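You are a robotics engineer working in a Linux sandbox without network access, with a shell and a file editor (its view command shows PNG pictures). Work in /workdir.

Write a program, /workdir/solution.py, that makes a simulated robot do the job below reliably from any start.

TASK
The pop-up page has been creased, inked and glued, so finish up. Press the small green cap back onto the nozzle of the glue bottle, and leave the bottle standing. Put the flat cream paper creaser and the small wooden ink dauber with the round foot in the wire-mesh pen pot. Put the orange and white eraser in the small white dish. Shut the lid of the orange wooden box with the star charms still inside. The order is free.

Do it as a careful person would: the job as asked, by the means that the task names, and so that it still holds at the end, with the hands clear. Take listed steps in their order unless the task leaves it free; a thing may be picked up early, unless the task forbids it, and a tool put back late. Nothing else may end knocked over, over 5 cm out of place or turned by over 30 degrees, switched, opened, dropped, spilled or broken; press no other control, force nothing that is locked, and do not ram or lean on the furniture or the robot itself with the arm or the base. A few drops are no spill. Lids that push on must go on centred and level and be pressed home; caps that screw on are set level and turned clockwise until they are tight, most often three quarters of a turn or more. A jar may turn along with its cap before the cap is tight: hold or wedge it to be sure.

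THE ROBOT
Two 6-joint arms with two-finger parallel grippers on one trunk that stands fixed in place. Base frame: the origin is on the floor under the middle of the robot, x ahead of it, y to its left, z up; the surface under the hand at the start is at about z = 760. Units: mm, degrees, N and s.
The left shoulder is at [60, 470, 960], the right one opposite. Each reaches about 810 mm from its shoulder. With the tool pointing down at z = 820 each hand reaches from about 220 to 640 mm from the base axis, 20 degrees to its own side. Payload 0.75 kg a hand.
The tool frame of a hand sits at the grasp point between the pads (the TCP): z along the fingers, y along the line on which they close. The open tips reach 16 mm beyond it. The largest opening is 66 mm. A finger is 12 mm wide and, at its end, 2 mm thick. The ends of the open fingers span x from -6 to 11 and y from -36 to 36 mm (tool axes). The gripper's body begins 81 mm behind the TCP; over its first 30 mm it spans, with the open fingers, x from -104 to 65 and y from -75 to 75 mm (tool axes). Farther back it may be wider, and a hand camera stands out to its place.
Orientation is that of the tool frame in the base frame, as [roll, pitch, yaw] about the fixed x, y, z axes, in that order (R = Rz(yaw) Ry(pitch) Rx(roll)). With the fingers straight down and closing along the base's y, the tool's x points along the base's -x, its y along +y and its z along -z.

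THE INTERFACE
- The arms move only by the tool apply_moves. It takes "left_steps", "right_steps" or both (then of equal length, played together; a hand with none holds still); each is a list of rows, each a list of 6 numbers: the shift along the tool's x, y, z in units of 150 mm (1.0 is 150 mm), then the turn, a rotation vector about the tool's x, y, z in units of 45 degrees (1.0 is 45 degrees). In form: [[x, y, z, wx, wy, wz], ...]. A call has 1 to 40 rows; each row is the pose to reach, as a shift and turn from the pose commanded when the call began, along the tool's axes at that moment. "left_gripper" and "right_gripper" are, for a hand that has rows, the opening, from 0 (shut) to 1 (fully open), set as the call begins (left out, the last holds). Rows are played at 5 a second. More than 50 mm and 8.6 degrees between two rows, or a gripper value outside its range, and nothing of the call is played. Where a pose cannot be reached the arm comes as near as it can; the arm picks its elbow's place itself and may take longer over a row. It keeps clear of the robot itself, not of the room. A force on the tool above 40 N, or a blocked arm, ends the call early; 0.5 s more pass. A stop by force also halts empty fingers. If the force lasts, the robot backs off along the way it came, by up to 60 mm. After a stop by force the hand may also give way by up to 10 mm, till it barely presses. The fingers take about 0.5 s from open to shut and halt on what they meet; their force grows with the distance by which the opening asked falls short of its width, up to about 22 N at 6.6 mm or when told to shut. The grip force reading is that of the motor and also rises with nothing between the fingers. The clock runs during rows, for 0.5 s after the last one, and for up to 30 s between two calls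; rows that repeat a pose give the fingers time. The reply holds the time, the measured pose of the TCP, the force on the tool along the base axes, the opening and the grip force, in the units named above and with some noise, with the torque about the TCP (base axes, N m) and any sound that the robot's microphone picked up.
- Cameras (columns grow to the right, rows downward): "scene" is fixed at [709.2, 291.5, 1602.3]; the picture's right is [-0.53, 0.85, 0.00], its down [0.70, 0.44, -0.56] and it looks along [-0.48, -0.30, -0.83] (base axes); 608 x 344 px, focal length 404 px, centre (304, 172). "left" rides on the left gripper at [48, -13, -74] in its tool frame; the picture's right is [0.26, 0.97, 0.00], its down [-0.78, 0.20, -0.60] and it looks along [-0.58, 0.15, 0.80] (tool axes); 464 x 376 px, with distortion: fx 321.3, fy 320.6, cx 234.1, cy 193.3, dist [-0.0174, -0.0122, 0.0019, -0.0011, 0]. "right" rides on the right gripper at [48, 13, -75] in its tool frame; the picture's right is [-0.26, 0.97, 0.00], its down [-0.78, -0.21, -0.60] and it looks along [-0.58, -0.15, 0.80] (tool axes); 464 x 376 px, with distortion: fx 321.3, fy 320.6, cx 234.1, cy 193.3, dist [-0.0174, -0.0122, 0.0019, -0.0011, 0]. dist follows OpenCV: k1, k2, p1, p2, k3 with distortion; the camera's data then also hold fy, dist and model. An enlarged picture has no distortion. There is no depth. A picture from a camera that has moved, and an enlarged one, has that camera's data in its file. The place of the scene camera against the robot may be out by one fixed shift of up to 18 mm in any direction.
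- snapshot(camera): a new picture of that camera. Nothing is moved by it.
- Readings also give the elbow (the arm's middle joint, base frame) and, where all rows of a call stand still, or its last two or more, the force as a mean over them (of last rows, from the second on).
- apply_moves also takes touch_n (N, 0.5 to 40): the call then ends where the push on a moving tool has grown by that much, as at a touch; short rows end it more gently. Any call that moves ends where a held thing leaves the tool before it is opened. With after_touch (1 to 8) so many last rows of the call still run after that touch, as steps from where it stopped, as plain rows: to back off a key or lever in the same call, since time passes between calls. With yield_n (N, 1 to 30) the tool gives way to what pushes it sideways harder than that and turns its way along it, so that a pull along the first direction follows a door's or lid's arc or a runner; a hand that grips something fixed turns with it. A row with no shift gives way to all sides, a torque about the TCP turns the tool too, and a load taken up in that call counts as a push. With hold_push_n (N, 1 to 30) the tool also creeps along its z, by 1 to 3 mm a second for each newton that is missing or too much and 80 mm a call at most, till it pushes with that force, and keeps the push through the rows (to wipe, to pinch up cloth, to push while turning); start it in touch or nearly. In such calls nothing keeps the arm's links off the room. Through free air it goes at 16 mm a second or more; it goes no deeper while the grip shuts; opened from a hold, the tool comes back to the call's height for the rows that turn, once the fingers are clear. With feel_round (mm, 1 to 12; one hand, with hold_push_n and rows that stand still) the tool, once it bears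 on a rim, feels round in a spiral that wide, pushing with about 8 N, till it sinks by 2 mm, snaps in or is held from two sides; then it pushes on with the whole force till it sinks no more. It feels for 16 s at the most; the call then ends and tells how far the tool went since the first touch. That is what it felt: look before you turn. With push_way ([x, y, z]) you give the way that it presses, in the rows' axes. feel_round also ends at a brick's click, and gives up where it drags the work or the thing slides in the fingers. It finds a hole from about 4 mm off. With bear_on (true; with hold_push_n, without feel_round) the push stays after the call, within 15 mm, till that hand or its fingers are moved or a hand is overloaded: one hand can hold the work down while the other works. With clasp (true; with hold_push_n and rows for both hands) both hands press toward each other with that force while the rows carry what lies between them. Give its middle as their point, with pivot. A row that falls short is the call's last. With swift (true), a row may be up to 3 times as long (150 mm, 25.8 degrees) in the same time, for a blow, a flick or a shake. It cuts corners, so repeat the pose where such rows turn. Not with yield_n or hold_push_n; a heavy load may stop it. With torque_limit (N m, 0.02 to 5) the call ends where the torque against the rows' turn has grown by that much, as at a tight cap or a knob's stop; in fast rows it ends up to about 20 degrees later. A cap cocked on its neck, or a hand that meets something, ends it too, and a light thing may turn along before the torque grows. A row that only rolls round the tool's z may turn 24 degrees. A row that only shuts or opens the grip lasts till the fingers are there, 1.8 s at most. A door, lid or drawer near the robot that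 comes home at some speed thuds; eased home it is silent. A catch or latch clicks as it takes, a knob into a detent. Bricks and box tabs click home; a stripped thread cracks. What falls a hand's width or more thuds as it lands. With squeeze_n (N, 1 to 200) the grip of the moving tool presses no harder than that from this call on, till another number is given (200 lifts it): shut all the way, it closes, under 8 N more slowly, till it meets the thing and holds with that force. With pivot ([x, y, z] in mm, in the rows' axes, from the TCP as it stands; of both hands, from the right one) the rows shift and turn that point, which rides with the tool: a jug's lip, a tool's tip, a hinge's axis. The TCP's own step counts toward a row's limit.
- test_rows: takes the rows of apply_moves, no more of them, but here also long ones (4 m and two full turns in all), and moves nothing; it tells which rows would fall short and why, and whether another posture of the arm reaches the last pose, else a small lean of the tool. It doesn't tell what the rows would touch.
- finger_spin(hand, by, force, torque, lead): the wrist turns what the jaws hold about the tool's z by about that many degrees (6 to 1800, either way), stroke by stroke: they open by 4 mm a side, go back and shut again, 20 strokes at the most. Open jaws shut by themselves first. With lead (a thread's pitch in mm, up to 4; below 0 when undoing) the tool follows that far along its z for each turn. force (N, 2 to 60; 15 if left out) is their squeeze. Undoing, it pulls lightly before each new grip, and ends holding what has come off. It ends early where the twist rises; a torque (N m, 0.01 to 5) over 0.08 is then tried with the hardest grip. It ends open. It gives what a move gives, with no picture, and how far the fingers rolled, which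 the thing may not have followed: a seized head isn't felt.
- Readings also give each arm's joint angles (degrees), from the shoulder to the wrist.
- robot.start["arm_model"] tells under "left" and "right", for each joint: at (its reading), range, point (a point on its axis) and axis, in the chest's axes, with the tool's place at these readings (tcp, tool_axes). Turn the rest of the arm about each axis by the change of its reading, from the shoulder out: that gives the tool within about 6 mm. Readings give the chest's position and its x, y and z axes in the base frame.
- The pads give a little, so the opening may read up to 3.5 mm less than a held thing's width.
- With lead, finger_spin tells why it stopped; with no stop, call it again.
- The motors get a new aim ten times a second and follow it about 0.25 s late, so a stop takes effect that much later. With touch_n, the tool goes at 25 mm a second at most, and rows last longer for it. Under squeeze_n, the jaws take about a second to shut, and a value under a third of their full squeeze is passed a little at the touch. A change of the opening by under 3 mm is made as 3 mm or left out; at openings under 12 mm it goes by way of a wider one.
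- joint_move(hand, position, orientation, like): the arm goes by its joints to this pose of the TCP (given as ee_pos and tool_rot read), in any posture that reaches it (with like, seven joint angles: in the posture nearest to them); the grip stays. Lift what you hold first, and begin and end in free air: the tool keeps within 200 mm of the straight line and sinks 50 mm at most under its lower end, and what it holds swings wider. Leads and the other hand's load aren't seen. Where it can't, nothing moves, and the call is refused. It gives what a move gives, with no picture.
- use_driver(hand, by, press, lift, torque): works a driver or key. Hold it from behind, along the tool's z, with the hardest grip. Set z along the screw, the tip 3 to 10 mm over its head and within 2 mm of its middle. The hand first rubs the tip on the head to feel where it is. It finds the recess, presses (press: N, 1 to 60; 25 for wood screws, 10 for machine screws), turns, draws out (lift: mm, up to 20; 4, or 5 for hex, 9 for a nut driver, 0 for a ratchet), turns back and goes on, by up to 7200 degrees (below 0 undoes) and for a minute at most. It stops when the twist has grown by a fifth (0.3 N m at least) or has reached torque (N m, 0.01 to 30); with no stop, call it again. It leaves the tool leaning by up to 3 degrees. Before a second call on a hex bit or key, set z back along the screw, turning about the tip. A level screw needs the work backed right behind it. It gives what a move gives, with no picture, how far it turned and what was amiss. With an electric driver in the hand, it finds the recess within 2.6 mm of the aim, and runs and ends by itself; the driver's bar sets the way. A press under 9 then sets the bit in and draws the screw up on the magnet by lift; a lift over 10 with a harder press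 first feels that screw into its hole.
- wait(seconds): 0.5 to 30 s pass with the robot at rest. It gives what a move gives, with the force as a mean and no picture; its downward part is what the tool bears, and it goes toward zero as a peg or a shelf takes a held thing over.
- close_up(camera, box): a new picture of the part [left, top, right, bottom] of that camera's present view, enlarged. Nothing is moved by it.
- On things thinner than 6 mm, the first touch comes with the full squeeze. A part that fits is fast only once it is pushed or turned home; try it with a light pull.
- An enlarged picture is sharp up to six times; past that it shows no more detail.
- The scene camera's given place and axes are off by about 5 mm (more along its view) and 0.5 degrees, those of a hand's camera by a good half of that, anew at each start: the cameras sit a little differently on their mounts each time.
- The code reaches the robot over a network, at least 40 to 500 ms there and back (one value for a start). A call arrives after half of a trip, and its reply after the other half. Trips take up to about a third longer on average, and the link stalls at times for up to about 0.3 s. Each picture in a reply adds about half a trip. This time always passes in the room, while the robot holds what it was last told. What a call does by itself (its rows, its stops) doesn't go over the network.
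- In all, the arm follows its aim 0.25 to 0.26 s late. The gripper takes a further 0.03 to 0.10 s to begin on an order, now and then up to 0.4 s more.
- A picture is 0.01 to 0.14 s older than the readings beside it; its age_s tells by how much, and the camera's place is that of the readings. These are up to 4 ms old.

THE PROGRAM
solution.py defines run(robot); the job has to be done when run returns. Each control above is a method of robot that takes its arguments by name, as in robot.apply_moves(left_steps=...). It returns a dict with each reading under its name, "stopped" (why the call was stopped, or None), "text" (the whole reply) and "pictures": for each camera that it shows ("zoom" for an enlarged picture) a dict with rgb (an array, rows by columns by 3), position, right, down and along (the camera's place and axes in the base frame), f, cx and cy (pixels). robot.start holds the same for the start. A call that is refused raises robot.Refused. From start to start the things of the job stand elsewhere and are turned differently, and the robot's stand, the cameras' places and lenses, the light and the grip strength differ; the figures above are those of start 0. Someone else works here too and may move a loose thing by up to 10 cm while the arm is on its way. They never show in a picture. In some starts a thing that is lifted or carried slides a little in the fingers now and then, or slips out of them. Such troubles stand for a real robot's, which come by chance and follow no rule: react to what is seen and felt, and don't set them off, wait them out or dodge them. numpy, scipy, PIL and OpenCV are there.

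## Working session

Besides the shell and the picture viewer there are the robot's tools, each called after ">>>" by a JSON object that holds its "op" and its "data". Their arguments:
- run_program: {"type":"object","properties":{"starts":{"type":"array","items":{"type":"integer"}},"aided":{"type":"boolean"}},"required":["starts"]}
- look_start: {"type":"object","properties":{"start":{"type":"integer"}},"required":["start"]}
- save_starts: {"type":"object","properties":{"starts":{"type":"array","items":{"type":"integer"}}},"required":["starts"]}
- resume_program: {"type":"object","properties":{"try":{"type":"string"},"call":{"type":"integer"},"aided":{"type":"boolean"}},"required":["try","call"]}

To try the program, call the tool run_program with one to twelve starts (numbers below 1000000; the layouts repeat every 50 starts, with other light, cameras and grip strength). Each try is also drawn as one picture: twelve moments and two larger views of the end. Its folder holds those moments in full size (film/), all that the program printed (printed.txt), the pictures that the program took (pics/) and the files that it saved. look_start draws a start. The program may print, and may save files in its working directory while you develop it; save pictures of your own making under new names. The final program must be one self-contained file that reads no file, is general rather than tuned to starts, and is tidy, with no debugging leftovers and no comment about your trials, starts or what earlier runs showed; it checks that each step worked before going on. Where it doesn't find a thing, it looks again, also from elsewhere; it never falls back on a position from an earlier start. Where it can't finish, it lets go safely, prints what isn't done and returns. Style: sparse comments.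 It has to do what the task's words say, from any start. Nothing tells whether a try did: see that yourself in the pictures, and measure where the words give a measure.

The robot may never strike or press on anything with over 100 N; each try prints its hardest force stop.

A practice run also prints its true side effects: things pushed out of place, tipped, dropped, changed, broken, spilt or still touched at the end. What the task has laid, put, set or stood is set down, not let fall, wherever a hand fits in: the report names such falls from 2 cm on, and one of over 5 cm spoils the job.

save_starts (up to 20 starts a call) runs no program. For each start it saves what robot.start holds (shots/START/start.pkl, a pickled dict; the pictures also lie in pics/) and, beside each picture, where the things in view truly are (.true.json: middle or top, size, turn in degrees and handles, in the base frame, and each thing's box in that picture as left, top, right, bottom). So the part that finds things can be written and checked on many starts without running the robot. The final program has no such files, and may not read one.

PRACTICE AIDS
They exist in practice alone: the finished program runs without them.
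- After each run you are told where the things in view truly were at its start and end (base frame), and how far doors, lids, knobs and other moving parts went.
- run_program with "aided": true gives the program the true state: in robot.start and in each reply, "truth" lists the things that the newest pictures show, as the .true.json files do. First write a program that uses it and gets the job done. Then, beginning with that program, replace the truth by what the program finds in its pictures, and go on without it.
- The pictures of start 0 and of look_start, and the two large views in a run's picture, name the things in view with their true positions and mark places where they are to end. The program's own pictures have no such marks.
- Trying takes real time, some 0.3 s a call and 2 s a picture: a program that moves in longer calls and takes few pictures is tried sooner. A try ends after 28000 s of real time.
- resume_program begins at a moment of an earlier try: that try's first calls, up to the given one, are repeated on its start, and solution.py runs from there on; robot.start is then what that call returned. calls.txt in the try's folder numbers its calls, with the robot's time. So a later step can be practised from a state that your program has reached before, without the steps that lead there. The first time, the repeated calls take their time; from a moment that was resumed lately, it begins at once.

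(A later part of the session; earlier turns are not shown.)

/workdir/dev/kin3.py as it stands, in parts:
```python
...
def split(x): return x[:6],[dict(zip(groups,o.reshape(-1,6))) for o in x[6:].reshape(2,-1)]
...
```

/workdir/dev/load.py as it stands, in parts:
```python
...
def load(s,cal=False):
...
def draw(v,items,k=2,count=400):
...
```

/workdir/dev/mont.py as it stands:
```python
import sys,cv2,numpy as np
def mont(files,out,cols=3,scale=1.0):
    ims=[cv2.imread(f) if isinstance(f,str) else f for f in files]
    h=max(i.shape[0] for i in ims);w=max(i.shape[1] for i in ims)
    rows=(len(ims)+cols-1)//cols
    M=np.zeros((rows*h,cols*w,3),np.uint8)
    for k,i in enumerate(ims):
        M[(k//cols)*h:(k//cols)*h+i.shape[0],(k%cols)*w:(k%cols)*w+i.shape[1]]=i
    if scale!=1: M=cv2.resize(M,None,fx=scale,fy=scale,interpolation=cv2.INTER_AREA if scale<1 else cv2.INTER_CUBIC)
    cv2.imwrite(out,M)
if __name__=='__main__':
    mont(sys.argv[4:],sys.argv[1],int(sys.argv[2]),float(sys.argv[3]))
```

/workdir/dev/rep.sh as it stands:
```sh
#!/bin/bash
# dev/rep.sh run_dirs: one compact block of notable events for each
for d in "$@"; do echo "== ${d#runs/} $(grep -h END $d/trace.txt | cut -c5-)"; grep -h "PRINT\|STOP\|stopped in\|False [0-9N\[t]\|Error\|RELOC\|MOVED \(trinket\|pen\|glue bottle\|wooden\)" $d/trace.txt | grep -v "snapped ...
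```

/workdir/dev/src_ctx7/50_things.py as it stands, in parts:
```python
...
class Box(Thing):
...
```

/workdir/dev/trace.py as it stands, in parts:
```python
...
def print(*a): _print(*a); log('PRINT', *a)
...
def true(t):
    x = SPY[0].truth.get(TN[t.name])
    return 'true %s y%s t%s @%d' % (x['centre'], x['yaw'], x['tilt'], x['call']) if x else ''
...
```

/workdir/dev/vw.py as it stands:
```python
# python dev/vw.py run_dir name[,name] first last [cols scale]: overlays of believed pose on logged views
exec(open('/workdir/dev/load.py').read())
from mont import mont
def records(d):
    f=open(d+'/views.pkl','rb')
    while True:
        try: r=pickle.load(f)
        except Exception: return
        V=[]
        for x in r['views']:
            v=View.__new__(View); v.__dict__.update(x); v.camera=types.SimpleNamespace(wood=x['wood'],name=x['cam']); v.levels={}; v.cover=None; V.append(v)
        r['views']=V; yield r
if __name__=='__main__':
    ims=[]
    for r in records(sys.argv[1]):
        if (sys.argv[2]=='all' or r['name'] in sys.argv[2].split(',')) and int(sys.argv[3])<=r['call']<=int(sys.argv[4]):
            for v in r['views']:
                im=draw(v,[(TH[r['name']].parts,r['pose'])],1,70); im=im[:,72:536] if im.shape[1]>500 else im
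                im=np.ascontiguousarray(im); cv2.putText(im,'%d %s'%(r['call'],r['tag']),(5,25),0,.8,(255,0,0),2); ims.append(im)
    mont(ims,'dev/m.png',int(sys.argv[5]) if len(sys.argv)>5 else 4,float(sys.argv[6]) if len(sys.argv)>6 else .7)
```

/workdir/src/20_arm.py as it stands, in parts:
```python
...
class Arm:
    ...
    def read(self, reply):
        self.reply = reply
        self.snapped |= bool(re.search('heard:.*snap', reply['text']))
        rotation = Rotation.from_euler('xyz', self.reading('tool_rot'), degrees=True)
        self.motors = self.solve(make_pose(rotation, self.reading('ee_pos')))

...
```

>>> {"op": "run_program", "data": {"starts": [113,69,70,71,72,73,74,77], "aided": true}}

```text
start 113: the program ran to its end; ended at 882 s after 585 calls; force stops 0; side effects: none; picture: runs/027_start113/film.png
truly, at the start (base frame, mm): eraser middle [313.0, -75.0, 766.0], turned 164.0 degrees; trinket dish middle [273.0, 97.0, 773.0], turned -173.0 degrees; glue bottle middle [451.0, -87.0, 845.0], turned -15.0 degrees; ink dauber middle [468.0, 276.0, 795.0], turned 92.0 degrees; pen pot middle [437.0, 90.0, 809.0], turned -44.0 degrees; trinket box lid middle [480.0, -230.0, 821.0], turned to 110.0 degrees (shut 0.0, open 110.0); bone folder middle [320.0, 312.0, 763.0], turned -109.0 degrees; star charm middle [422.0, -202.0, 765.0], turned -81.0 degrees; glue cap middle [450.0, -30.0, 771.0], turned -90.0 degrees; wooden trinket box middle [430.0, -230.0, 774.0], turned -90.0 degrees; star charm middle [439.0, -231.0, 765.0], turned -61.0 degrees; star charm middle [423.0, -260.0, 765.0], turned -41.0 degrees; kelp sticker middle [543.0, -154.0, 774.0], its own corners [[529.0, -125.0, 774.0], [529.0, -182.0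, 774.0], [557.0, -182.0, 774.0], [557.0, -125.0, 774.0]], 100% lying open; kelp chipboard shape middle [550.0, -11.0, 775.0], turned -90.0 degrees; starfish sticker middle [571.0, -92.0, 774.0], its own corners [[551.0, -66.0, 774.0], [551.0, -118.0, 774.0], [601.0, -118.0, 774.0], [601.0, -66.0, 774.0]], 100% lying open; sailing boat chipboard shape middle [548.0, 33.0, 775.0], turned -90.0 degrees
truly, at the end (base frame, mm): eraser middle [273.0, 98.0, 771.0], turned 65.0 degrees; trinket dish middle [273.0, 98.0, 773.0], turned -173.0 degrees; glue bottle middle [451.0, -87.0, 845.0], turned -14.0 degrees; ink dauber middle [436.0, 95.0, 799.0], turned 15.0 degrees; pen pot middle [436.0, 90.0, 809.0], turned -45.0 degrees; trinket box lid middle [433.0, -229.0, 791.0], turned to -0.0 degrees (shut 0.0, open 110.0); bone folder middle [429.0, 80.0, 829.0], turned 168.0 degrees; wooden trinket box middle [433.0, -229.0, 774.0], turned -90.0 degrees
truly, parts that move: trinket box lid turns from 0 (shut) to 110 (open) degrees: 110 at the start, -0 to 110 on the way, -0 at the end; journal cover turns from 0 (shut) to 190 (open) degrees: -0 at the start, -0 to -0 on the way, -0 at the end; first journal insert turns from 0 (shut) to 180 (open) degrees: -0 at the start, -0 to -0 on the way, -0 at the end; second journal insert turns from 0 (shut) to 175 (open) degrees: -0 at the start, -0 to -0 on the way, -0 at the end; third journal insert turns from 0 (shut) to 160 (open) degrees: -0 at the start, -0 to -0 on the way, -0 at the end; stapler arm turns from 0 (shut) to 7 (open) degrees: -0 at the start, -0 to -0 on the way, -0 at the end
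Setback: the lid is still open.
Setback: something has shifted.
Setback: the lid is still open.
Setback: the lid is still open.
Setback: the lid is still open.
Setback: the lid is still open.
Setback: the lid is still open.
Setback: the lid is still open.
Setback: the lid is still open.
Setback: the lid is still open.
Setback: the lid is still open.
Setback: the lid is still open.
Setback: the lid is still open.
Setback: the lid is still open.
Setback: the lid is still open.
Setback: the lid is still open.
Not done: shut the lid of the box.

start 69: the program ran to its end; ended at 457 s after 262 calls; force stops 0; side effects: none; picture: runs/027_start69/film.png
truly, at the start (base frame, mm): eraser middle [286.0, -73.0, 766.0], turned 173.0 degrees; trinket dish middle [278.0, 76.0, 773.0], turned -164.0 degrees; glue bottle middle [397.0, 8.0, 845.0], turned -100.0 degrees; ink dauber middle [440.0, 283.0, 795.0], turned -58.0 degrees; pen pot middle [455.0, 130.0, 809.0], turned -90.0 degrees; trinket box lid middle [480.0, -180.0, 821.0], turned to 110.0 degrees (shut 0.0, open 110.0); bone folder middle [284.0, 260.0, 763.0], turned 133.0 degrees; star charm middle [422.0, -152.0, 765.0], turned -81.0 degrees; wooden trinket box middle [430.0, -180.0, 774.0], turned -90.0 degrees; star charm middle [439.0, -181.0, 765.0], turned -61.0 degrees; star charm middle [423.0, -210.0, 765.0], turned -41.0 degrees; glue cap middle [450.0, 20.0, 771.0], turned -90.0 degrees; kelp sticker middle [543.0, -104.0, 774.0], its own corners [[529.0, -75.0, 774.0], [529.0, -132.0, 774.0], [557.0, -132.0, 774.0], [557.0, -75.0, 774.0]], 100% lying open; fair winds sticker middle [576.0, -104.0, 774.0], its own corners [[564.0, -75.0, 774.0], [564.0, -132.0, 774.0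], [588.0, -132.0, 774.0], [588.0, -75.0, 774.0]], 100% lying open; starfish sticker middle [571.0, -42.0, 774.0], its own corners [[551.0, -16.0, 774.0], [551.0, -68.0, 774.0], [601.0, -68.0, 774.0], [601.0, -16.0, 774.0]], 100% lying open; kelp chipboard shape middle [550.0, 40.0, 775.0], turned -90.0 degrees
truly, at the end (base frame, mm): eraser middle [277.0, 76.0, 771.0], turned 66.0 degrees; trinket dish middle [278.0, 76.0, 773.0], turned -163.0 degrees; glue bottle middle [397.0, 8.0, 845.0], turned -100.0 degrees; ink dauber middle [475.0, 128.0, 800.0], turned -41.0 degrees; pen pot middle [454.0, 131.0, 809.0], turned -90.0 degrees; trinket box lid middle [429.0, -180.0, 791.0], turned to -0.0 degrees (shut 0.0, open 110.0); bone folder middle [462.0, 129.0, 827.0], turned -12.0 degrees
truly, parts that move: trinket box lid turns from 0 (shut) to 110 (open) degrees: 110 at the start, -0 to 110 on the way, -0 at the end; journal cover turns from 0 (shut) to 190 (open) degrees: -0 at the start, -0 to -0 on the way, -0 at the end; first journal insert turns from 0 (shut) to 180 (open) degrees: -0 at the start, -0 to -0 on the way, -0 at the end; second journal insert turns from 0 (shut) to 175 (open) degrees: -0 at the start, -0 to -0 on the way, -0 at the end; stapler arm turns from 0 (shut) to 7 (open) degrees: -0 at the start, -0 to -0 on the way, -0 at the end; third journal insert turns from 0 (shut) to 160 (open) degrees: -0 at the start, -0 to -0 on the way, -0 at the end
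All done.

start 70: the program ran to its end; ended at 455 s after 272 calls; force stops 0; side effects: none; picture: runs/027_start70/film.png
truly, at the start (base frame, mm): eraser middle [423.0, -134.0, 766.0], turned -28.0 degrees; trinket dish middle [343.0, 27.0, 773.0], turned -34.0 degrees; glue bottle middle [524.0, -84.0, 845.0], turned 2.0 degrees; ink dauber middle [474.0, 203.0, 795.0], turned 120.0 degrees; pen pot middle [491.0, 94.0, 809.0], turned 75.0 degrees; trinket box lid middle [530.0, -230.0, 821.0], turned to 110.0 degrees (shut 0.0, open 110.0); bone folder middle [395.0, 293.0, 763.0], turned 83.0 degrees; glue cap middle [500.0, -30.0, 771.0], turned -90.0 degrees; seahorse chipboard shape middle [610.0, 99.0, 775.0], turned -90.0 degrees; sailing boat chipboard shape middle [598.0, 33.0, 775.0], turned -90.0 degrees; star charm middle [472.0, -202.0, 765.0], turned -81.0 degrees; lighthouse chipboard shape middle [612.0, 70.0, 775.0], turned -90.0 degrees; wooden trinket box middle [480.0, -230.0, 774.0], turned -90.0 degrees; kelp chipboard shape middle [600.0, -10.0, 775.0], turned -90.0 degrees; star charm middle [489.0, -231.0, 765.0], turned -61.0 degrees; star charm middle [473.0, -260.0, 765.0], turned -41.0 degrees
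truly, at the end (base frame, mm): eraser middle [343.0, 26.0, 771.0], turned 68.0 degrees; trinket dish middle [343.0, 26.0, 773.0], turned -36.0 degrees; glue bottle middle [524.0, -84.0, 845.0], turned 2.0 degrees; ink dauber middle [512.0, 87.0, 800.0], turned 10.0 degrees; pen pot middle [490.0, 93.0, 809.0], turned 75.0 degrees; trinket box lid middle [480.0, -230.0, 791.0], turned to -0.0 degrees (shut 0.0, open 110.0); bone folder middle [499.0, 95.0, 826.0], turned -8.0 degrees
truly, parts that move: trinket box lid turns from 0 (shut) to 110 (open) degrees: 110 at the start, -0 to 110 on the way, -0 at the end; journal cover turns from 0 (shut) to 190 (open) degrees: -0 at the start, -0 to -0 on the way, -0 at the end; first journal insert turns from 0 (shut) to 180 (open) degrees: -0 at the start, -0 to -0 on the way, -0 at the end; second journal insert turns from 0 (shut) to 175 (open) degrees: -0 at the start, -0 to -0 on the way, -0 at the end; third journal insert turns from 0 (shut) to 160 (open) degrees: -0 at the start, -0 to -0 on the way, -0 at the end; stapler arm turns from 0 (shut) to 7 (open) degrees: -0 at the start, -0 to -0 on the way, -0 at the end
All done.

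start 71: the program ran to its end; ended at 498 s after 268 calls; force stops 0; side effects: none; picture: runs/027_start71/film.png
truly, at the start (base frame, mm): eraser middle [301.0, -178.0, 766.0], turned 18.0 degrees; trinket dish middle [316.0, -40.0, 773.0], turned 2.0 degrees; glue bottle middle [473.0, -189.0, 845.0], turned -173.0 degrees; ink dauber middle [465.0, 244.0, 795.0], turned 53.0 degrees; pen pot middle [379.0, 97.0, 809.0], turned 20.0 degrees; trinket box lid middle [480.0, -280.0, 821.0], turned to 110.0 degrees (shut 0.0, open 110.0); bone folder middle [359.0, 244.0, 763.0], turned -86.0 degrees; wooden trinket box middle [430.0, -280.0, 774.0], turned -90.0 degrees; star charm middle [422.0, -252.0, 765.0], turned -81.0 degrees; star charm middle [423.0, -310.0, 765.0], turned -41.0 degrees; star charm middle [438.0, -281.0, 765.0], turned -61.0 degrees; kelp sticker middle [543.0, -204.0, 774.0], its own corners [[529.0, -175.0, 774.0], [529.0, -232.0, 774.0], [557.0, -232.0, 774.0], [557.0, -175.0, 774.0]], 100% lying open; glue cap middle [450.0, -80.0, 771.0], turned -90.0 degrees; fair winds sticker middle [576.0, -204.0, 774.0], its own corners [[564.0, -175.0, 774.0], [564.0, -232.0, 774.0], [588.0, -232.0, 774.0], [588.0, -175.0, 774.0]], 100% lying open; starfish sticker middle [571.0, -142.0, 774.0], its own corners [[551.0, -116.0, 774.0], [551.0, -168.0, 774.0], [601.0, -168.0, 774.0], [601.0, -116.0, 774.0]], 100% lying open; sailing boat chipboard shape middle [548.0, -17.0, 775.0], turned -90.0 degrees
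truly, at the end (base frame, mm): eraser middle [316.0, -41.0, 771.0], turned -172.0 degrees; trinket dish middle [316.0, -40.0, 773.0], turned 3.0 degrees; glue bottle middle [473.0, -189.0, 845.0], turned -173.0 degrees; ink dauber middle [366.0, 83.0, 799.0], turned 159.0 degrees; pen pot middle [379.0, 96.0, 809.0], turned 20.0 degrees; trinket box lid middle [430.0, -280.0, 791.0], turned to -0.0 degrees (shut 0.0, open 110.0); bone folder middle [379.0, 89.0, 827.0], turned -121.0 degrees; glue cap middle [473.0, -189.0, 922.0], turned 111.0 degrees; wooden trinket box middle [430.0, -280.0, 774.0], turned -90.0 degrees
truly, parts that move: trinket box lid turns from 0 (shut) to 110 (open) degrees: 110 at the start, -0 to 110 on the way, -0 at the end; journal cover turns from 0 (shut) to 190 (open) degrees: -0 at the start, -0 to -0 on the way, -0 at the end; first journal insert turns from 0 (shut) to 180 (open) degrees: -0 at the start, -0 to -0 on the way, -0 at the end; second journal insert turns from 0 (shut) to 175 (open) degrees: -0 at the start, -0 to -0 on the way, -0 at the end; third journal insert turns from 0 (shut) to 160 (open) degrees: -0 at the start, -0 to -0 on the way, -0 at the end
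All done.

start 72: the program ran to its end; ended at 473 s after 265 calls; force stops 0; side effects: none; picture: runs/027_start72/film.png
truly, at the start (base frame, mm): eraser middle [320.0, -58.0, 766.0], turned -4.0 degrees; trinket dish middle [332.0, 55.0, 773.0], turned -45.0 degrees; glue bottle middle [420.0, -79.0, 845.0], turned 27.0 degrees; ink dauber middle [457.0, 196.0, 795.0], turned -130.0 degrees; pen pot middle [455.0, 80.0, 809.0], turned -90.0 degrees; trinket box lid middle [480.0, -230.0, 821.0], turned to 110.0 degrees (shut 0.0, open 110.0); bone folder middle [347.0, 280.0, 763.0], turned -165.0 degrees; glue cap middle [450.0, -30.0, 771.0], turned -90.0 degrees; star charm middle [422.0, -202.0, 765.0], turned -81.0 degrees; wooden trinket box middle [430.0, -230.0, 774.0], turned -90.0 degrees; star charm middle [439.0, -231.0, 765.0], turned -61.0 degrees; star charm middle [423.0, -260.0, 765.0], turned -41.0 degrees; sailing boat chipboard shape middle [548.0, 33.0, 775.0], turned -90.0 degrees; seahorse chipboard shape middle [560.0, 99.0, 775.0], turned -90.0 degrees; kelp chipboard shape middle [550.0, -11.0, 775.0], turned -90.0 degrees; lighthouse chipboard shape middle [562.0, 70.0, 775.0], turned -90.0 degrees
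truly, at the end (base frame, mm): eraser middle [332.0, 55.0, 771.0], turned 78.0 degrees; trinket dish middle [332.0, 55.0, 773.0], turned -45.0 degrees; glue bottle middle [420.0, -79.0, 845.0], turned 27.0 degrees; ink dauber middle [475.0, 74.0, 800.0], turned 97.0 degrees; pen pot middle [455.0, 81.0, 809.0], turned -90.0 degrees; trinket box lid middle [429.0, -230.0, 791.0], turned to -0.0 degrees (shut 0.0, open 110.0); bone folder middle [460.0, 73.0, 827.0], turned -28.0 degrees; wooden trinket box middle [429.0, -230.0, 774.0], turned -90.0 degrees
truly, parts that move: trinket box lid turns from 0 (shut) to 110 (open) degrees: 110 at the start, -0 to 110 on the way, -0 at the end; journal cover turns from 0 (shut) to 190 (open) degrees: -0 at the start, -0 to -0 on the way, -0 at the end; first journal insert turns from 0 (shut) to 180 (open) degrees: -0 at the start, -0 to -0 on the way, -0 at the end; second journal insert turns from 0 (shut) to 175 (open) degrees: -0 at the start, -0 to -0 on the way, -0 at the end; third journal insert turns from 0 (shut) to 160 (open) degrees: -0 at the start, -0 to -0 on the way, -0 at the end; stapler arm turns from 0 (shut) to 7 (open) degrees: -0 at the start, -0 to -0 on the way, -0 at the end
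All done.

start 73: the program ran to its end; ended at 429 s after 264 calls; force stops 0; side effects: none; picture: runs/027_start73/film.png
truly, at the start (base frame, mm): eraser middle [257.0, -189.0, 766.0], turned -114.0 degrees; trinket dish middle [320.0, 17.0, 773.0], turned 20.0 degrees; glue bottle middle [440.0, -109.0, 845.0], turned -144.0 degrees; ink dauber middle [415.0, 156.0, 795.0], turned 66.0 degrees; pen pot middle [455.0, 80.0, 809.0], turned -90.0 degrees; trinket box lid middle [480.0, -230.0, 821.0], turned to 110.0 degrees (shut 0.0, open 110.0); bone folder middle [300.0, 237.0, 763.0], turned -64.0 degrees; glue cap middle [450.0, -30.0, 771.0], turned -90.0 degrees; sailing boat chipboard shape middle [548.0, 33.0, 775.0], turned -90.0 degrees; seahorse chipboard shape middle [560.0, 99.0, 775.0], turned -90.0 degrees; lighthouse chipboard shape middle [562.0, 70.0, 775.0], turned -90.0 degrees; star charm middle [422.0, -202.0, 765.0], turned -81.0 degrees; kelp chipboard shape middle [550.0, -11.0, 775.0], turned -90.0 degrees; wooden trinket box middle [430.0, -230.0, 774.0], turned -90.0 degrees; star charm middle [439.0, -231.0, 765.0], turned -61.0 degrees; star charm middle [423.0, -260.0, 765.0], turned -41.0 degrees
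truly, at the end (base frame, mm): eraser middle [320.0, 17.0, 771.0], turned 180.0 degrees; trinket dish middle [320.0, 17.0, 773.0], turned 20.0 degrees; glue bottle middle [440.0, -109.0, 845.0], turned -144.0 degrees; ink dauber middle [461.0, 68.0, 799.0], turned 62.0 degrees; pen pot middle [453.0, 81.0, 809.0], turned -90.0 degrees; trinket box lid middle [429.0, -230.0, 791.0], turned to -0.0 degrees (shut 0.0, open 110.0); bone folder middle [449.0, 74.0, 828.0], turned -81.0 degrees; wooden trinket box middle [430.0, -230.0, 774.0], turned -90.0 degrees; glue cap middle [440.0, -109.0, 922.0], turned -138.0 degrees
truly, parts that move: trinket box lid turns from 0 (shut) to 110 (open) degrees: 110 at the start, -0 to 110 on the way, -0 at the end; journal cover turns from 0 (shut) to 190 (open) degrees: -0 at the start, -0 to -0 on the way, -0 at the end; first journal insert turns from 0 (shut) to 180 (open) degrees: -0 at the start, -0 to -0 on the way, -0 at the end; second journal insert turns from 0 (shut) to 175 (open) degrees: -0 at the start, -0 to -0 on the way, -0 at the end; third journal insert turns from 0 (shut) to 160 (open) degrees: -0 at the start, -0 to -0 on the way, -0 at the end; stapler arm turns from 0 (shut) to 7 (open) degrees: -0 at the start, -0 to -0 on the way, -0 at the end
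All done.

start 74: the program ran to its end; ended at 562 s after 267 calls; force stops 0; side effects: none; picture: runs/027_start74/film.png
truly, at the start (base frame, mm): eraser middle [329.0, -134.0, 766.0], turned 166.0 degrees; trinket dish middle [296.0, 30.0, 773.0], turned 158.0 degrees; glue bottle middle [441.0, -42.0, 845.0], turned -83.0 degrees; ink dauber middle [466.0, 314.0, 795.0], turned -124.0 degrees; pen pot middle [444.0, 181.0, 809.0], turned 27.0 degrees; trinket box lid middle [480.0, -180.0, 821.0], turned to 110.0 degrees (shut 0.0, open 110.0); bone folder middle [379.0, 352.0, 763.0], turned -116.0 degrees; seahorse chipboard shape middle [560.0, 149.0, 775.0], turned -90.0 degrees; glue cap middle [450.0, 20.0, 771.0], turned -90.0 degrees; lighthouse chipboard shape middle [562.0, 120.0, 775.0], turned -90.0 degrees; sailing boat chipboard shape middle [548.0, 83.0, 775.0], turned -90.0 degrees; star charm middle [422.0, -152.0, 765.0], turned -81.0 degrees; wooden trinket box middle [430.0, -180.0, 774.0], turned -90.0 degrees; star charm middle [439.0, -181.0, 765.0], turned -61.0 degrees; star charm middle [423.0, -210.0, 765.0], turned -41.0 degrees; kelp chipboard shape middle [550.0, 40.0, 775.0], turned -90.0 degrees
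truly, at the end (base frame, mm): eraser middle [296.0, 30.0, 771.0], turned 65.0 degrees; trinket dish middle [296.0, 30.0, 773.0], turned 158.0 degrees; glue bottle middle [441.0, -42.0, 845.0], turned -83.0 degrees; ink dauber middle [438.0, 167.0, 799.0], turned 100.0 degrees; pen pot middle [443.0, 181.0, 809.0], turned 28.0 degrees; trinket box lid middle [429.0, -180.0, 791.0], turned to -0.0 degrees (shut 0.0, open 110.0); bone folder middle [450.0, 176.0, 828.0], turned -81.0 degrees
truly, parts that move: trinket box lid turns from 0 (shut) to 110 (open) degrees: 110 at the start, -0 to 110 on the way, -0 at the end; journal cover turns from 0 (shut) to 190 (open) degrees: -0 at the start, -0 to -0 on the way, -0 at the end; first journal insert turns from 0 (shut) to 180 (open) degrees: -0 at the start, -0 to -0 on the way, -0 at the end; second journal insert turns from 0 (shut) to 175 (open) degrees: -0 at the start, -0 to -0 on the way, -0 at the end; stapler arm turns from 0 (shut) to 7 (open) degrees: -0 at the start, -0 to -0 on the way, -0 at the end; third journal insert turns from 0 (shut) to 160 (open) degrees: -0 at the start, -0 to -0 on the way, -0 at the end
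All done.

start 77: the program ran to its end; ended at 472 s after 282 calls; force stops 0; side effects: none; picture: runs/027_start77/film.png
truly, at the start (base frame, mm): eraser middle [268.0, -253.0, 766.0], turned -134.0 degrees; trinket dish middle [300.0, -69.0, 773.0], turned -115.0 degrees; glue bottle middle [455.0, -130.0, 845.0], turned 79.0 degrees; ink dauber middle [360.0, 237.0, 795.0], turned 44.0 degrees; pen pot middle [448.0, 13.0, 809.0], turned 162.0 degrees; trinket box lid middle [480.0, -280.0, 821.0], turned to 110.0 degrees (shut 0.0, open 110.0); bone folder middle [416.0, 133.0, 763.0], turned 33.0 degrees; star charm middle [422.0, -252.0, 765.0], turned -81.0 degrees; wooden trinket box middle [430.0, -280.0, 774.0], turned -90.0 degrees; star charm middle [438.0, -281.0, 765.0], turned -61.0 degrees; star charm middle [423.0, -310.0, 765.0], turned -41.0 degrees; glue cap middle [450.0, -80.0, 771.0], turned -90.0 degrees; kelp sticker middle [543.0, -204.0, 774.0], its own corners [[529.0, -175.0, 774.0], [529.0, -232.0, 774.0], [557.0, -232.0, 774.0], [557.0, -175.0, 774.0]], 100% lying open; fair winds sticker middle [576.0, -204.0, 774.0], its own corners [[564.0, -175.0, 774.0], [564.0, -232.0, 774.0], [588.0, -232.0, 774.0], [588.0, -175.0, 774.0]], 100% lying open; starfish sticker middle [571.0, -142.0, 774.0], its own corners [[551.0, -116.0, 774.0], [551.0, -168.0, 774.0], [601.0, -168.0, 774.0], [601.0, -116.0, 774.0]], 100% lying open; kelp chipboard shape middle [550.0, -61.0, 775.0], turned -90.0 degrees
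truly, at the end (base frame, mm): eraser middle [300.0, -69.0, 772.0], turned -156.0 degrees; trinket dish middle [300.0, -69.0, 773.0], turned -115.0 degrees; glue bottle middle [455.0, -130.0, 845.0], turned 79.0 degrees; ink dauber middle [464.0, 2.0, 800.0], turned -110.0 degrees; pen pot middle [447.0, 15.0, 809.0], turned 163.0 degrees; trinket box lid middle [429.0, -280.0, 791.0], turned to -0.0 degrees (shut 0.0, open 110.0); bone folder middle [452.0, 8.0, 827.0], turned -30.0 degrees; wooden trinket box middle [430.0, -280.0, 774.0], turned -90.0 degrees; glue cap middle [455.0, -130.0, 922.0], turned 21.0 degrees
truly, parts that move: trinket box lid turns from 0 (shut) to 110 (open) degrees: 110 at the start, -0 to 110 on the way, -0 at the end; journal cover turns from 0 (shut) to 190 (open) degrees: -0 at the start, -0 to -0 on the way, -0 at the end; first journal insert turns from 0 (shut) to 180 (open) degrees: -0 at the start, -0 to -0 on the way, -0 at the end; second journal insert turns from 0 (shut) to 175 (open) degrees: -0 at the start, -0 to -0 on the way, -0 at the end; third journal insert turns from 0 (shut) to 160 (open) degrees: -0 at the start, -0 to -0 on the way, -0 at the end
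All done.
```

```bash
cd /workdir; dev/rep.sh runs/027* | grep -v "lid is still"; grep -n "box\|^lid\|PRINT\|calibrated" runs/027_start113/trace.txt | cut -c1-230 | head -40; sed -n '/^class Box/,/^def make_things/p' src/50_things.py
```

```text
== 027_start113 t882 calls 585 real 1246 cpu 169 MB 542
PRINT Setback: something has shifted.
PRINT Not done: shut the lid of the box.
== 027_start69 t457 calls 262 real 808 cpu 115 MB 394
== 027_start70 t454 calls 272 real 768 cpu 112 MB 423
== 027_start71 t498 calls 268 real 839 cpu 118 MB 416
== 027_start72 t473 calls 265 real 849 cpu 117 MB 396
== 027_start73 t429 calls 264 real 799 cpu 117 MB 416
== 027_start74 t561 calls 267 real 867 cpu 114 MB 415
== 027_start77 t472 calls 282 real 840 cpu 119 MB 416
5:calibrated; bare [237 491] call 80 links 30 [ 8.2 -5.7 -5.4  0.1 -0.3  0.2  1.3 -0.1  0.3 -3.9 -1.4 -1.7  0.4 -3.6 -2.2 -0.   0.1 -0.  -0.8 -0.1 -0.2  3.9 -1.5 -0.6 -1.5  1.4 -1.3 -0.1 -0.2 -0. ]
8:lid 110 {'name': 'trinket box lid', 'centre': [480.0, -230.0, 821.0], 'handles': [[493.0, -218.0, 857.0]], 'moves': 'turns', 'axis': [0.0, 1.0, 0.0], 'pivot': [465.0, -230.0, 788.0], 'now': 110.0, 'shut_open': [0.0, 110.0], 'cal
9:identify box True [ 448.3 -228.1  806.9] y-0 t0 0.45 110 true [430.0, -230.0, 774.0] y-90.0 t0 @80
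17:   track box True [-0.2  2.3  0. ] fit 0.43/0.45 call 86 [ 448.1 -225.7  806.9] y0 t0 true [430.0, -230.0, 774.0] y-90.0 t0 @86
19:   track box True [ 0.  -0.2  0. ] fit 0.35/0.45 call 90 [ 448.2 -225.9  806.9] y0 t0 true [430.0, -230.0, 774.0] y-90.0 t0 @90
24:lid 16 {'name': 'trinket box lid', 'centre': [430.0, -230.0, 791.0], 'handles': [[392.0, -218.0, 791.0]], 'moves': 'turns', 'axis': [0.0, 1.0, 0.0], 'pivot': [465.0, -230.0, 788.0], 'now': -0.0, 'shut_open': [0.0, 110.0], 'call
25:PRINT Setback: the lid is still open.
28:   track box True [-1.9 -1.4  0. ] fit 0.30/0.45 call 107 [ 432.6 -227.3  786.1] y-1 t0 true [430.0, -230.0, 774.0] y-90.0 t0 @107
30:   track box True [4.6 1.  0. ] fit 0.32/0.45 call 111 [ 435.3 -226.3  786.1] y180 t0 true [430.0, -230.0, 774.0] y-90.0 t0 @111
31:   track box True [0.3 0.3 0. ] fit 0.32/0.45 call 113 [ 435.7 -226.   786.1] y-180 t0 true [430.0, -230.0, 774.0] y-90.0 t0 @113
32:PRINT Setback: something has shifted.
35:   track box True [-4.3 -0.8  0. ] fit 0.28/0.45 call 119 [ 431.3 -226.8  786.1] y-180 t0 true [430.0, -230.0, 774.0] y-90.0 t0 @119
36:   track box True [-0.3  0.3  0. ] fit 0.27/0.45 call 121 [ 431.1 -226.5  786.1] y-179 t0 true [430.0, -230.0, 774.0] y-90.0 t0 @121
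38:   track box True [2.1 0.8 0. ] fit 0.29/0.45 call 125 [ 433.2 -225.7  786.1] y-177 t0 true [430.0, -230.0, 774.0] y-90.0 t0 @125
42:lid 46 {'name': 'trinket box lid', 'centre': [430.0, -230.0, 791.0], 'handles': [[392.0, -218.0, 791.0]], 'moves': 'turns', 'axis': [0.0, 1.0, 0.0], 'pivot': [465.0, -230.0, 788.0], 'now': -0.0, 'shut_open': [0.0, 110.0], 'call
43:PRINT Setback: the lid is still open.
46:   track box True [ 3.3 -1.1  0. ] fit 0.28/0.45 call 142 [ 435.4 -226.8  800.9] y-180 t0 true [430.0, -230.0, 774.0] y-90.0 t0 @142
47:   track box True [-0.4 -0.2  0. ] fit 0.28/0.45 call 144 [ 434.9 -227.   800.9] y-180 t0 true [430.0, -230.0, 774.0] y-90.0 t0 @144
49:   track box True [1.  0.2 0. ] fit 0.32/0.45 call 148 [ 435.9 -226.7  800.9] y-180 t0 true [430.0, -230.0, 774.0] y-90.0 t0 @148
53:lid 50 {'name': 'trinket box lid', 'centre': [430.0, -230.0, 791.0], 'handles': [[392.0, -218.0, 791.0]], 'moves': 'turns', 'axis': [0.0, 1.0, 0.0], 'pivot': [465.0, -230.0, 788.0], 'now': -0.0, 'shut_open': [0.0, 110.0], 'call
54:PRINT Setback: the lid is still open.
57:   track box True [ 0.1 -0.1  0. ] fit 0.27/0.45 call 165 [ 435.9 -226.8  802.4] y-180 t0 true [430.0, -230.0, 774.0] y-90.0 t0 @165
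59:   track box True [ 0.2 -0.1  0. ] fit 0.27/0.45 call 169 [ 436.  -226.9  802.4] y-180 t0 true [430.0, -230.0, 774.0] y-90.0 t0 @169
63:lid 48 {'name': 'trinket box lid', 'centre': [430.0, -230.0, 791.0], 'handles': [[392.0, -218.0, 791.0]], 'moves': 'turns', 'axis': [0.0, 1.0, 0.0], 'pivot': [466.0, -230.0, 788.0], 'now': -0.0, 'shut_open': [0.0, 110.0], 'call
64:PRINT Setback: the lid is still open.
67:   track box True [-2.3  0.3  0. ] fit 0.25/0.45 call 186 [ 433.8 -226.7  801.7] y-180 t0 true [430.0, -230.0, 774.0] y-90.0 t0 @186
69:   track box True [2.3 0.6 0. ] fit 0.24/0.45 call 190 [ 436.1 -226.1  801.7] y180 t0 true [430.0, -230.0, 774.0] y-90.0 t0 @190
73:lid 46 {'name': 'trinket box lid', 'centre': [430.0, -230.0, 791.0], 'handles': [[392.0, -218.0, 791.0]], 'moves': 'turns', 'axis': [0.0, 1.0, 0.0], 'pivot': [466.0, -230.0, 788.0], 'now': -0.0, 'shut_open': [0.0, 110.0], 'call
74:PRINT Setback: the lid is still open.
77:   track box True [ 0.1 -0.6  0. ] fit 0.25/0.45 call 207 [ 436.2 -226.6  800.9] y-180 t0 true [430.0, -230.0, 774.0] y-90.0 t0 @207
79:   track box True [ 0.3 -0.2  0. ] fit 0.29/0.45 call 211 [ 436.5 -226.8  800.9] y-180 t0 true [430.0, -230.0, 774.0] y-90.0 t0 @211
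83:lid 50 {'name': 'trinket box lid', 'centre': [430.0, -230.0, 791.0], 'handles': [[392.0, -218.0, 791.0]], 'moves': 'turns', 'axis': [0.0, 1.0, 0.0], 'pivot': [466.0, -230.0, 788.0], 'now': -0.0, 'shut_open': [0.0, 110.0], 'call
84:PRINT Setback: the lid is still open.
87:   track box True [0.2 0.2 0. ] fit 0.32/0.45 call 228 [ 436.5 -226.7  802.4] y-180 t0 true [430.0, -230.0, 774.0] y-90.0 t0 @228
89:   track box True [-0.1  0.1  0. ] fit 0.28/0.45 call 232 [ 436.4 -226.6  802.4] y-180 t0 true [430.0, -230.0, 774.0] y-90.0 t0 @232
93:lid 50 {'name': 'trinket box lid', 'centre': [431.0, -230.0, 791.0], 'handles': [[393.0, -218.0, 791.0]], 'moves': 'turns', 'axis': [0.0, 1.0, 0.0], 'pivot': [467.0, -230.0, 788.0], 'now': -0.0, 'shut_open': [0.0, 110.0], 'call
94:PRINT Setback: the lid is still open.
188:   track box True [0.6 0.2 0. ] fit 0.29/0.45 call 422 [ 437.  -226.5  802.4] y-180 t0 true [431.0, -230.0, 774.0] y-90.0 t0 @422
190:   track box True [0.2 0.1 0. ] fit 0.28/0.45 call 426 [ 437.3 -226.4  802.4] y-180 t0 true [431.0, -230.0, 774.0] y-90.0 t0 @426
194:lid 54 {'name': 'trinket box lid', 'centre': [431.0, -230.0, 791.0], 'handles': [[393.0, -218.0, 791.0]], 'moves': 'turns', 'axis': [0.0, 1.0, 0.0], 'pivot': [467.0, -230.0, 788.0], 'now': -0.0, 'shut_open': [0.0, 110.0], 'cal
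class Box(Thing):
    HINGE, LID = shift(35.5, 0, 28), slab('orange', [(-70, 50), (0, 50)], 0, 5)
    SHUT = 8

    def __init__(self):
        super().__init__('box', [slab('orange', [(-35, 48), (-33, 50), (33, 50), (35, 48)], 0, 28)],
                         [Block([-35, -50, 0], [35, 50, 28])])
        self.set_lid(110)

    def set_lid(self, angle):
        lid, self.angle = self.HINGE @ turn('y', angle), angle
        self.parts[1:] = [Part('orange', carry(lid, self.LID.points))]
        self.solids[1:] = [Block([-72, -50, 0], [0, 50, 5], lid)]


def make_things():
```

```bash
cd /workdir; export OMP_NUM_THREADS=1 OPENBLAS_NUM_THREADS=1; python - <<'EOF'
import sys; sys.argv=['x']
exec(open('/workdir/dev/vw.py').read().split("if __name__")[0])
ims=[]; n=0
for r in records('runs/027_start113'):
    if r['tag']=='lid':
        n+=1
        if n in (1,2,9):
            for v in r['views']:
                im=draw(v,[([Box.LID],r['pose']@Box.HINGE)],1,70); im=im[:,72:536] if im.shape[1]>500 else im
                ims.append(np.ascontiguousarray(im))
mont(ims,'dev/m.png',3,.8)
EOF
```

```text
(no output)
```

View /workdir/dev/m.png

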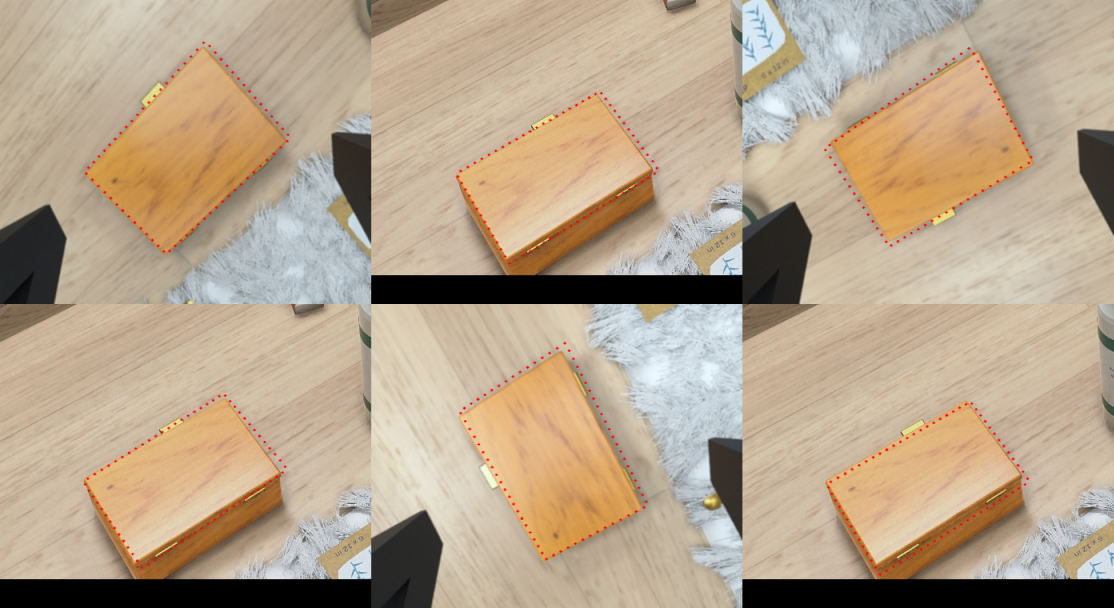

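```bash
cd /workdir; export OMP_NUM_THREADS=1 OPENBLAS_NUM_THREADS=1; python - <<'EOF'
import json,glob
for s in (0,13):
    T=json.load(open(glob.glob('shots/%d/pics/*scene.true.json'%s)[0]))
    for t in (T if isinstance(T,list) else T.get('things',T)):
        if 'box' in t['name']: print(t)
EOF
sed -n '1,/^class Box/p' src/50_things.py; grep -h "^lid" runs/02[2-7]*/trace.txt | awk '{print $2}' | sort -n | uniq -c
```

```text
{'name': 'trinket box lid', 'centre': [480.0, -180.0, 821.0], 'handles': [[493.0, -168.0, 857.0]], 'moves': 'turns', 'axis': [0.0, 1.0, 0.0], 'pivot': [466.0, -180.0, 788.0], 'now': 110.0, 'shut_open': [0.0, 110.0], 'box': [159, 185, 208, 214]}
{'name': 'wooden trinket box', 'centre': [430.0, -180.0, 774.0], 'size': [100.0, 70.0, 28.0], 'yaw': -90.0, 'tilt': 0, 'foot_top_z': [760.0, 788.0], 'box': [176, 172, 229, 217]}
{'name': 'trinket box lid', 'centre': [480.0, -230.0, 821.0], 'handles': [[493.0, -218.0, 857.0]], 'moves': 'turns', 'axis': [0.0, 1.0, 0.0], 'pivot': [465.0, -230.0, 788.0], 'now': 110.0, 'shut_open': [0.0, 110.0], 'box': [134, 185, 182, 219]}
{'name': 'wooden trinket box', 'centre': [430.0, -230.0, 774.0], 'size': [100.0, 70.0, 28.0], 'yaw': -90.0, 'tilt': 0, 'foot_top_z': [760.0, 788.0], 'box': [153, 183, 204, 225]}
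# ---------------------------------------------------------------- things

class Part:
    """A convex piece of a thing as the cameras see it. A thing's origin is the middle of its foot."""

    def __init__(self, colour, points, opaque=True):
        self.colour, self.points, self.opaque = colour, np.array(points, float), opaque


def turned(colour, *profile, opaque=True):
    angles = np.radians(np.arange(0, 360, 10))
    return Part(colour, [(r * np.cos(a), r * np.sin(a), z) for r, z in profile for a in angles], opaque)


def slab(colour, half_outline, bottom, top):
    return Part(colour, [(x, side * y, z) for x, y in half_outline for side in (-1, 1) for z in (bottom, top)])


class Block:
    """A piece of a thing as the hands have to keep clear of it."""

    def __init__(self, low, high, pose=np.eye(4)):
        self.low, self.high, self.pose = np.float32(low), np.float32(high), pose

    def coordinates(self, points):
        return carry(inverse(self.pose), points)

    def distance(self, points):
        local = self.coordinates(points)
        beyond = np.maximum(self.low - local, local - self.high)
        return norm(np.maximum(beyond, 0)) + np.minimum(beyond.max(-1), 0)

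    def surface(self):
        return np.transpose(grid(*(np.linspace(a, b, int((b - a) / 14) + 2) for a, b in zip(self.low, self.high))))


class Ring(Block):
    def __init__(self, radii, heights):
        super().__init__([radii[0] or -radii[1], heights[0]], [radii[1], heights[1]])

    def coordinates(self, points):
        return np.c_[norm(points[:, :2]), points[:, 2]]

    def surface(self):
        angle, z = grid(np.radians(np.arange(0, 360, 45)), np.linspace(self.low[1], self.high[1], 3))
        return np.c_[self.high[0] * np.cos(angle), self.high[0] * np.sin(angle), z]


class Thing:
    """Grips lie on the line between two points, across which the thing is so wide. Rests are ways it may lie."""

    def __init__(self, name, parts, solids, grips=None, width=0.0, rests=()):
        self.name, self.parts, self.solids, self.width = name, parts, solids, width
        self.grips = None if grips is None else np.array(grips, float)
        self.rests = [self.resting(rest) for rest in (np.eye(4), *rests)]
        self.pose, self.rest, self.fit, self.loose = None, self.rests[0], 0.0, True

    @property
    def points(self):
        return np.vstack([part.points for part in self.parts])

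    @property
    def shaded_parts(self):
        """The parts as they look upright, or in the hand's shadow."""
        return [Part({'cream': 'dull', 'white': 'pale'}.get(part.colour, part.colour), part.points, part.opaque) for part in self.parts]

    @property
    def is_round(self):
        return isinstance(self.solids[0], Ring)

    @property
    def middle(self):
        return carry(self.pose, self.points).mean(0)

    @property
    def bottom(self):
        return self.pose[2, 3] - self.rest[2, 3]

    @property
    def size(self):
        return np.ptp(self.points, axis=0).max()

    def resting(self, orientation):
        """The pose so oriented with its middle over the origin and its lowest point at no height."""
        points = carry(orientation, np.vstack([solid.surface() for solid in self.solids]))
        return shift(*-(points.min(0) + points.max(0))[:2] / 2, -points[:, 2].min()) @ orientation

    def yaw_step(self, pose):
        """A turn that is just noticeable, or none where a round thing stands."""
        return 0.0 if self.is_round and abs(pose[2, 2]) > 0.9 else min(600 / self.size, 15)


class Box(Thing):
     38 0
      5 2
      1 4
      1 6
      2 16
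      1 26
      3 46
      3 48
      3 50
      1 52
      4 54
      1 72
      1 76
      1 80
      6 108
     42 110
```

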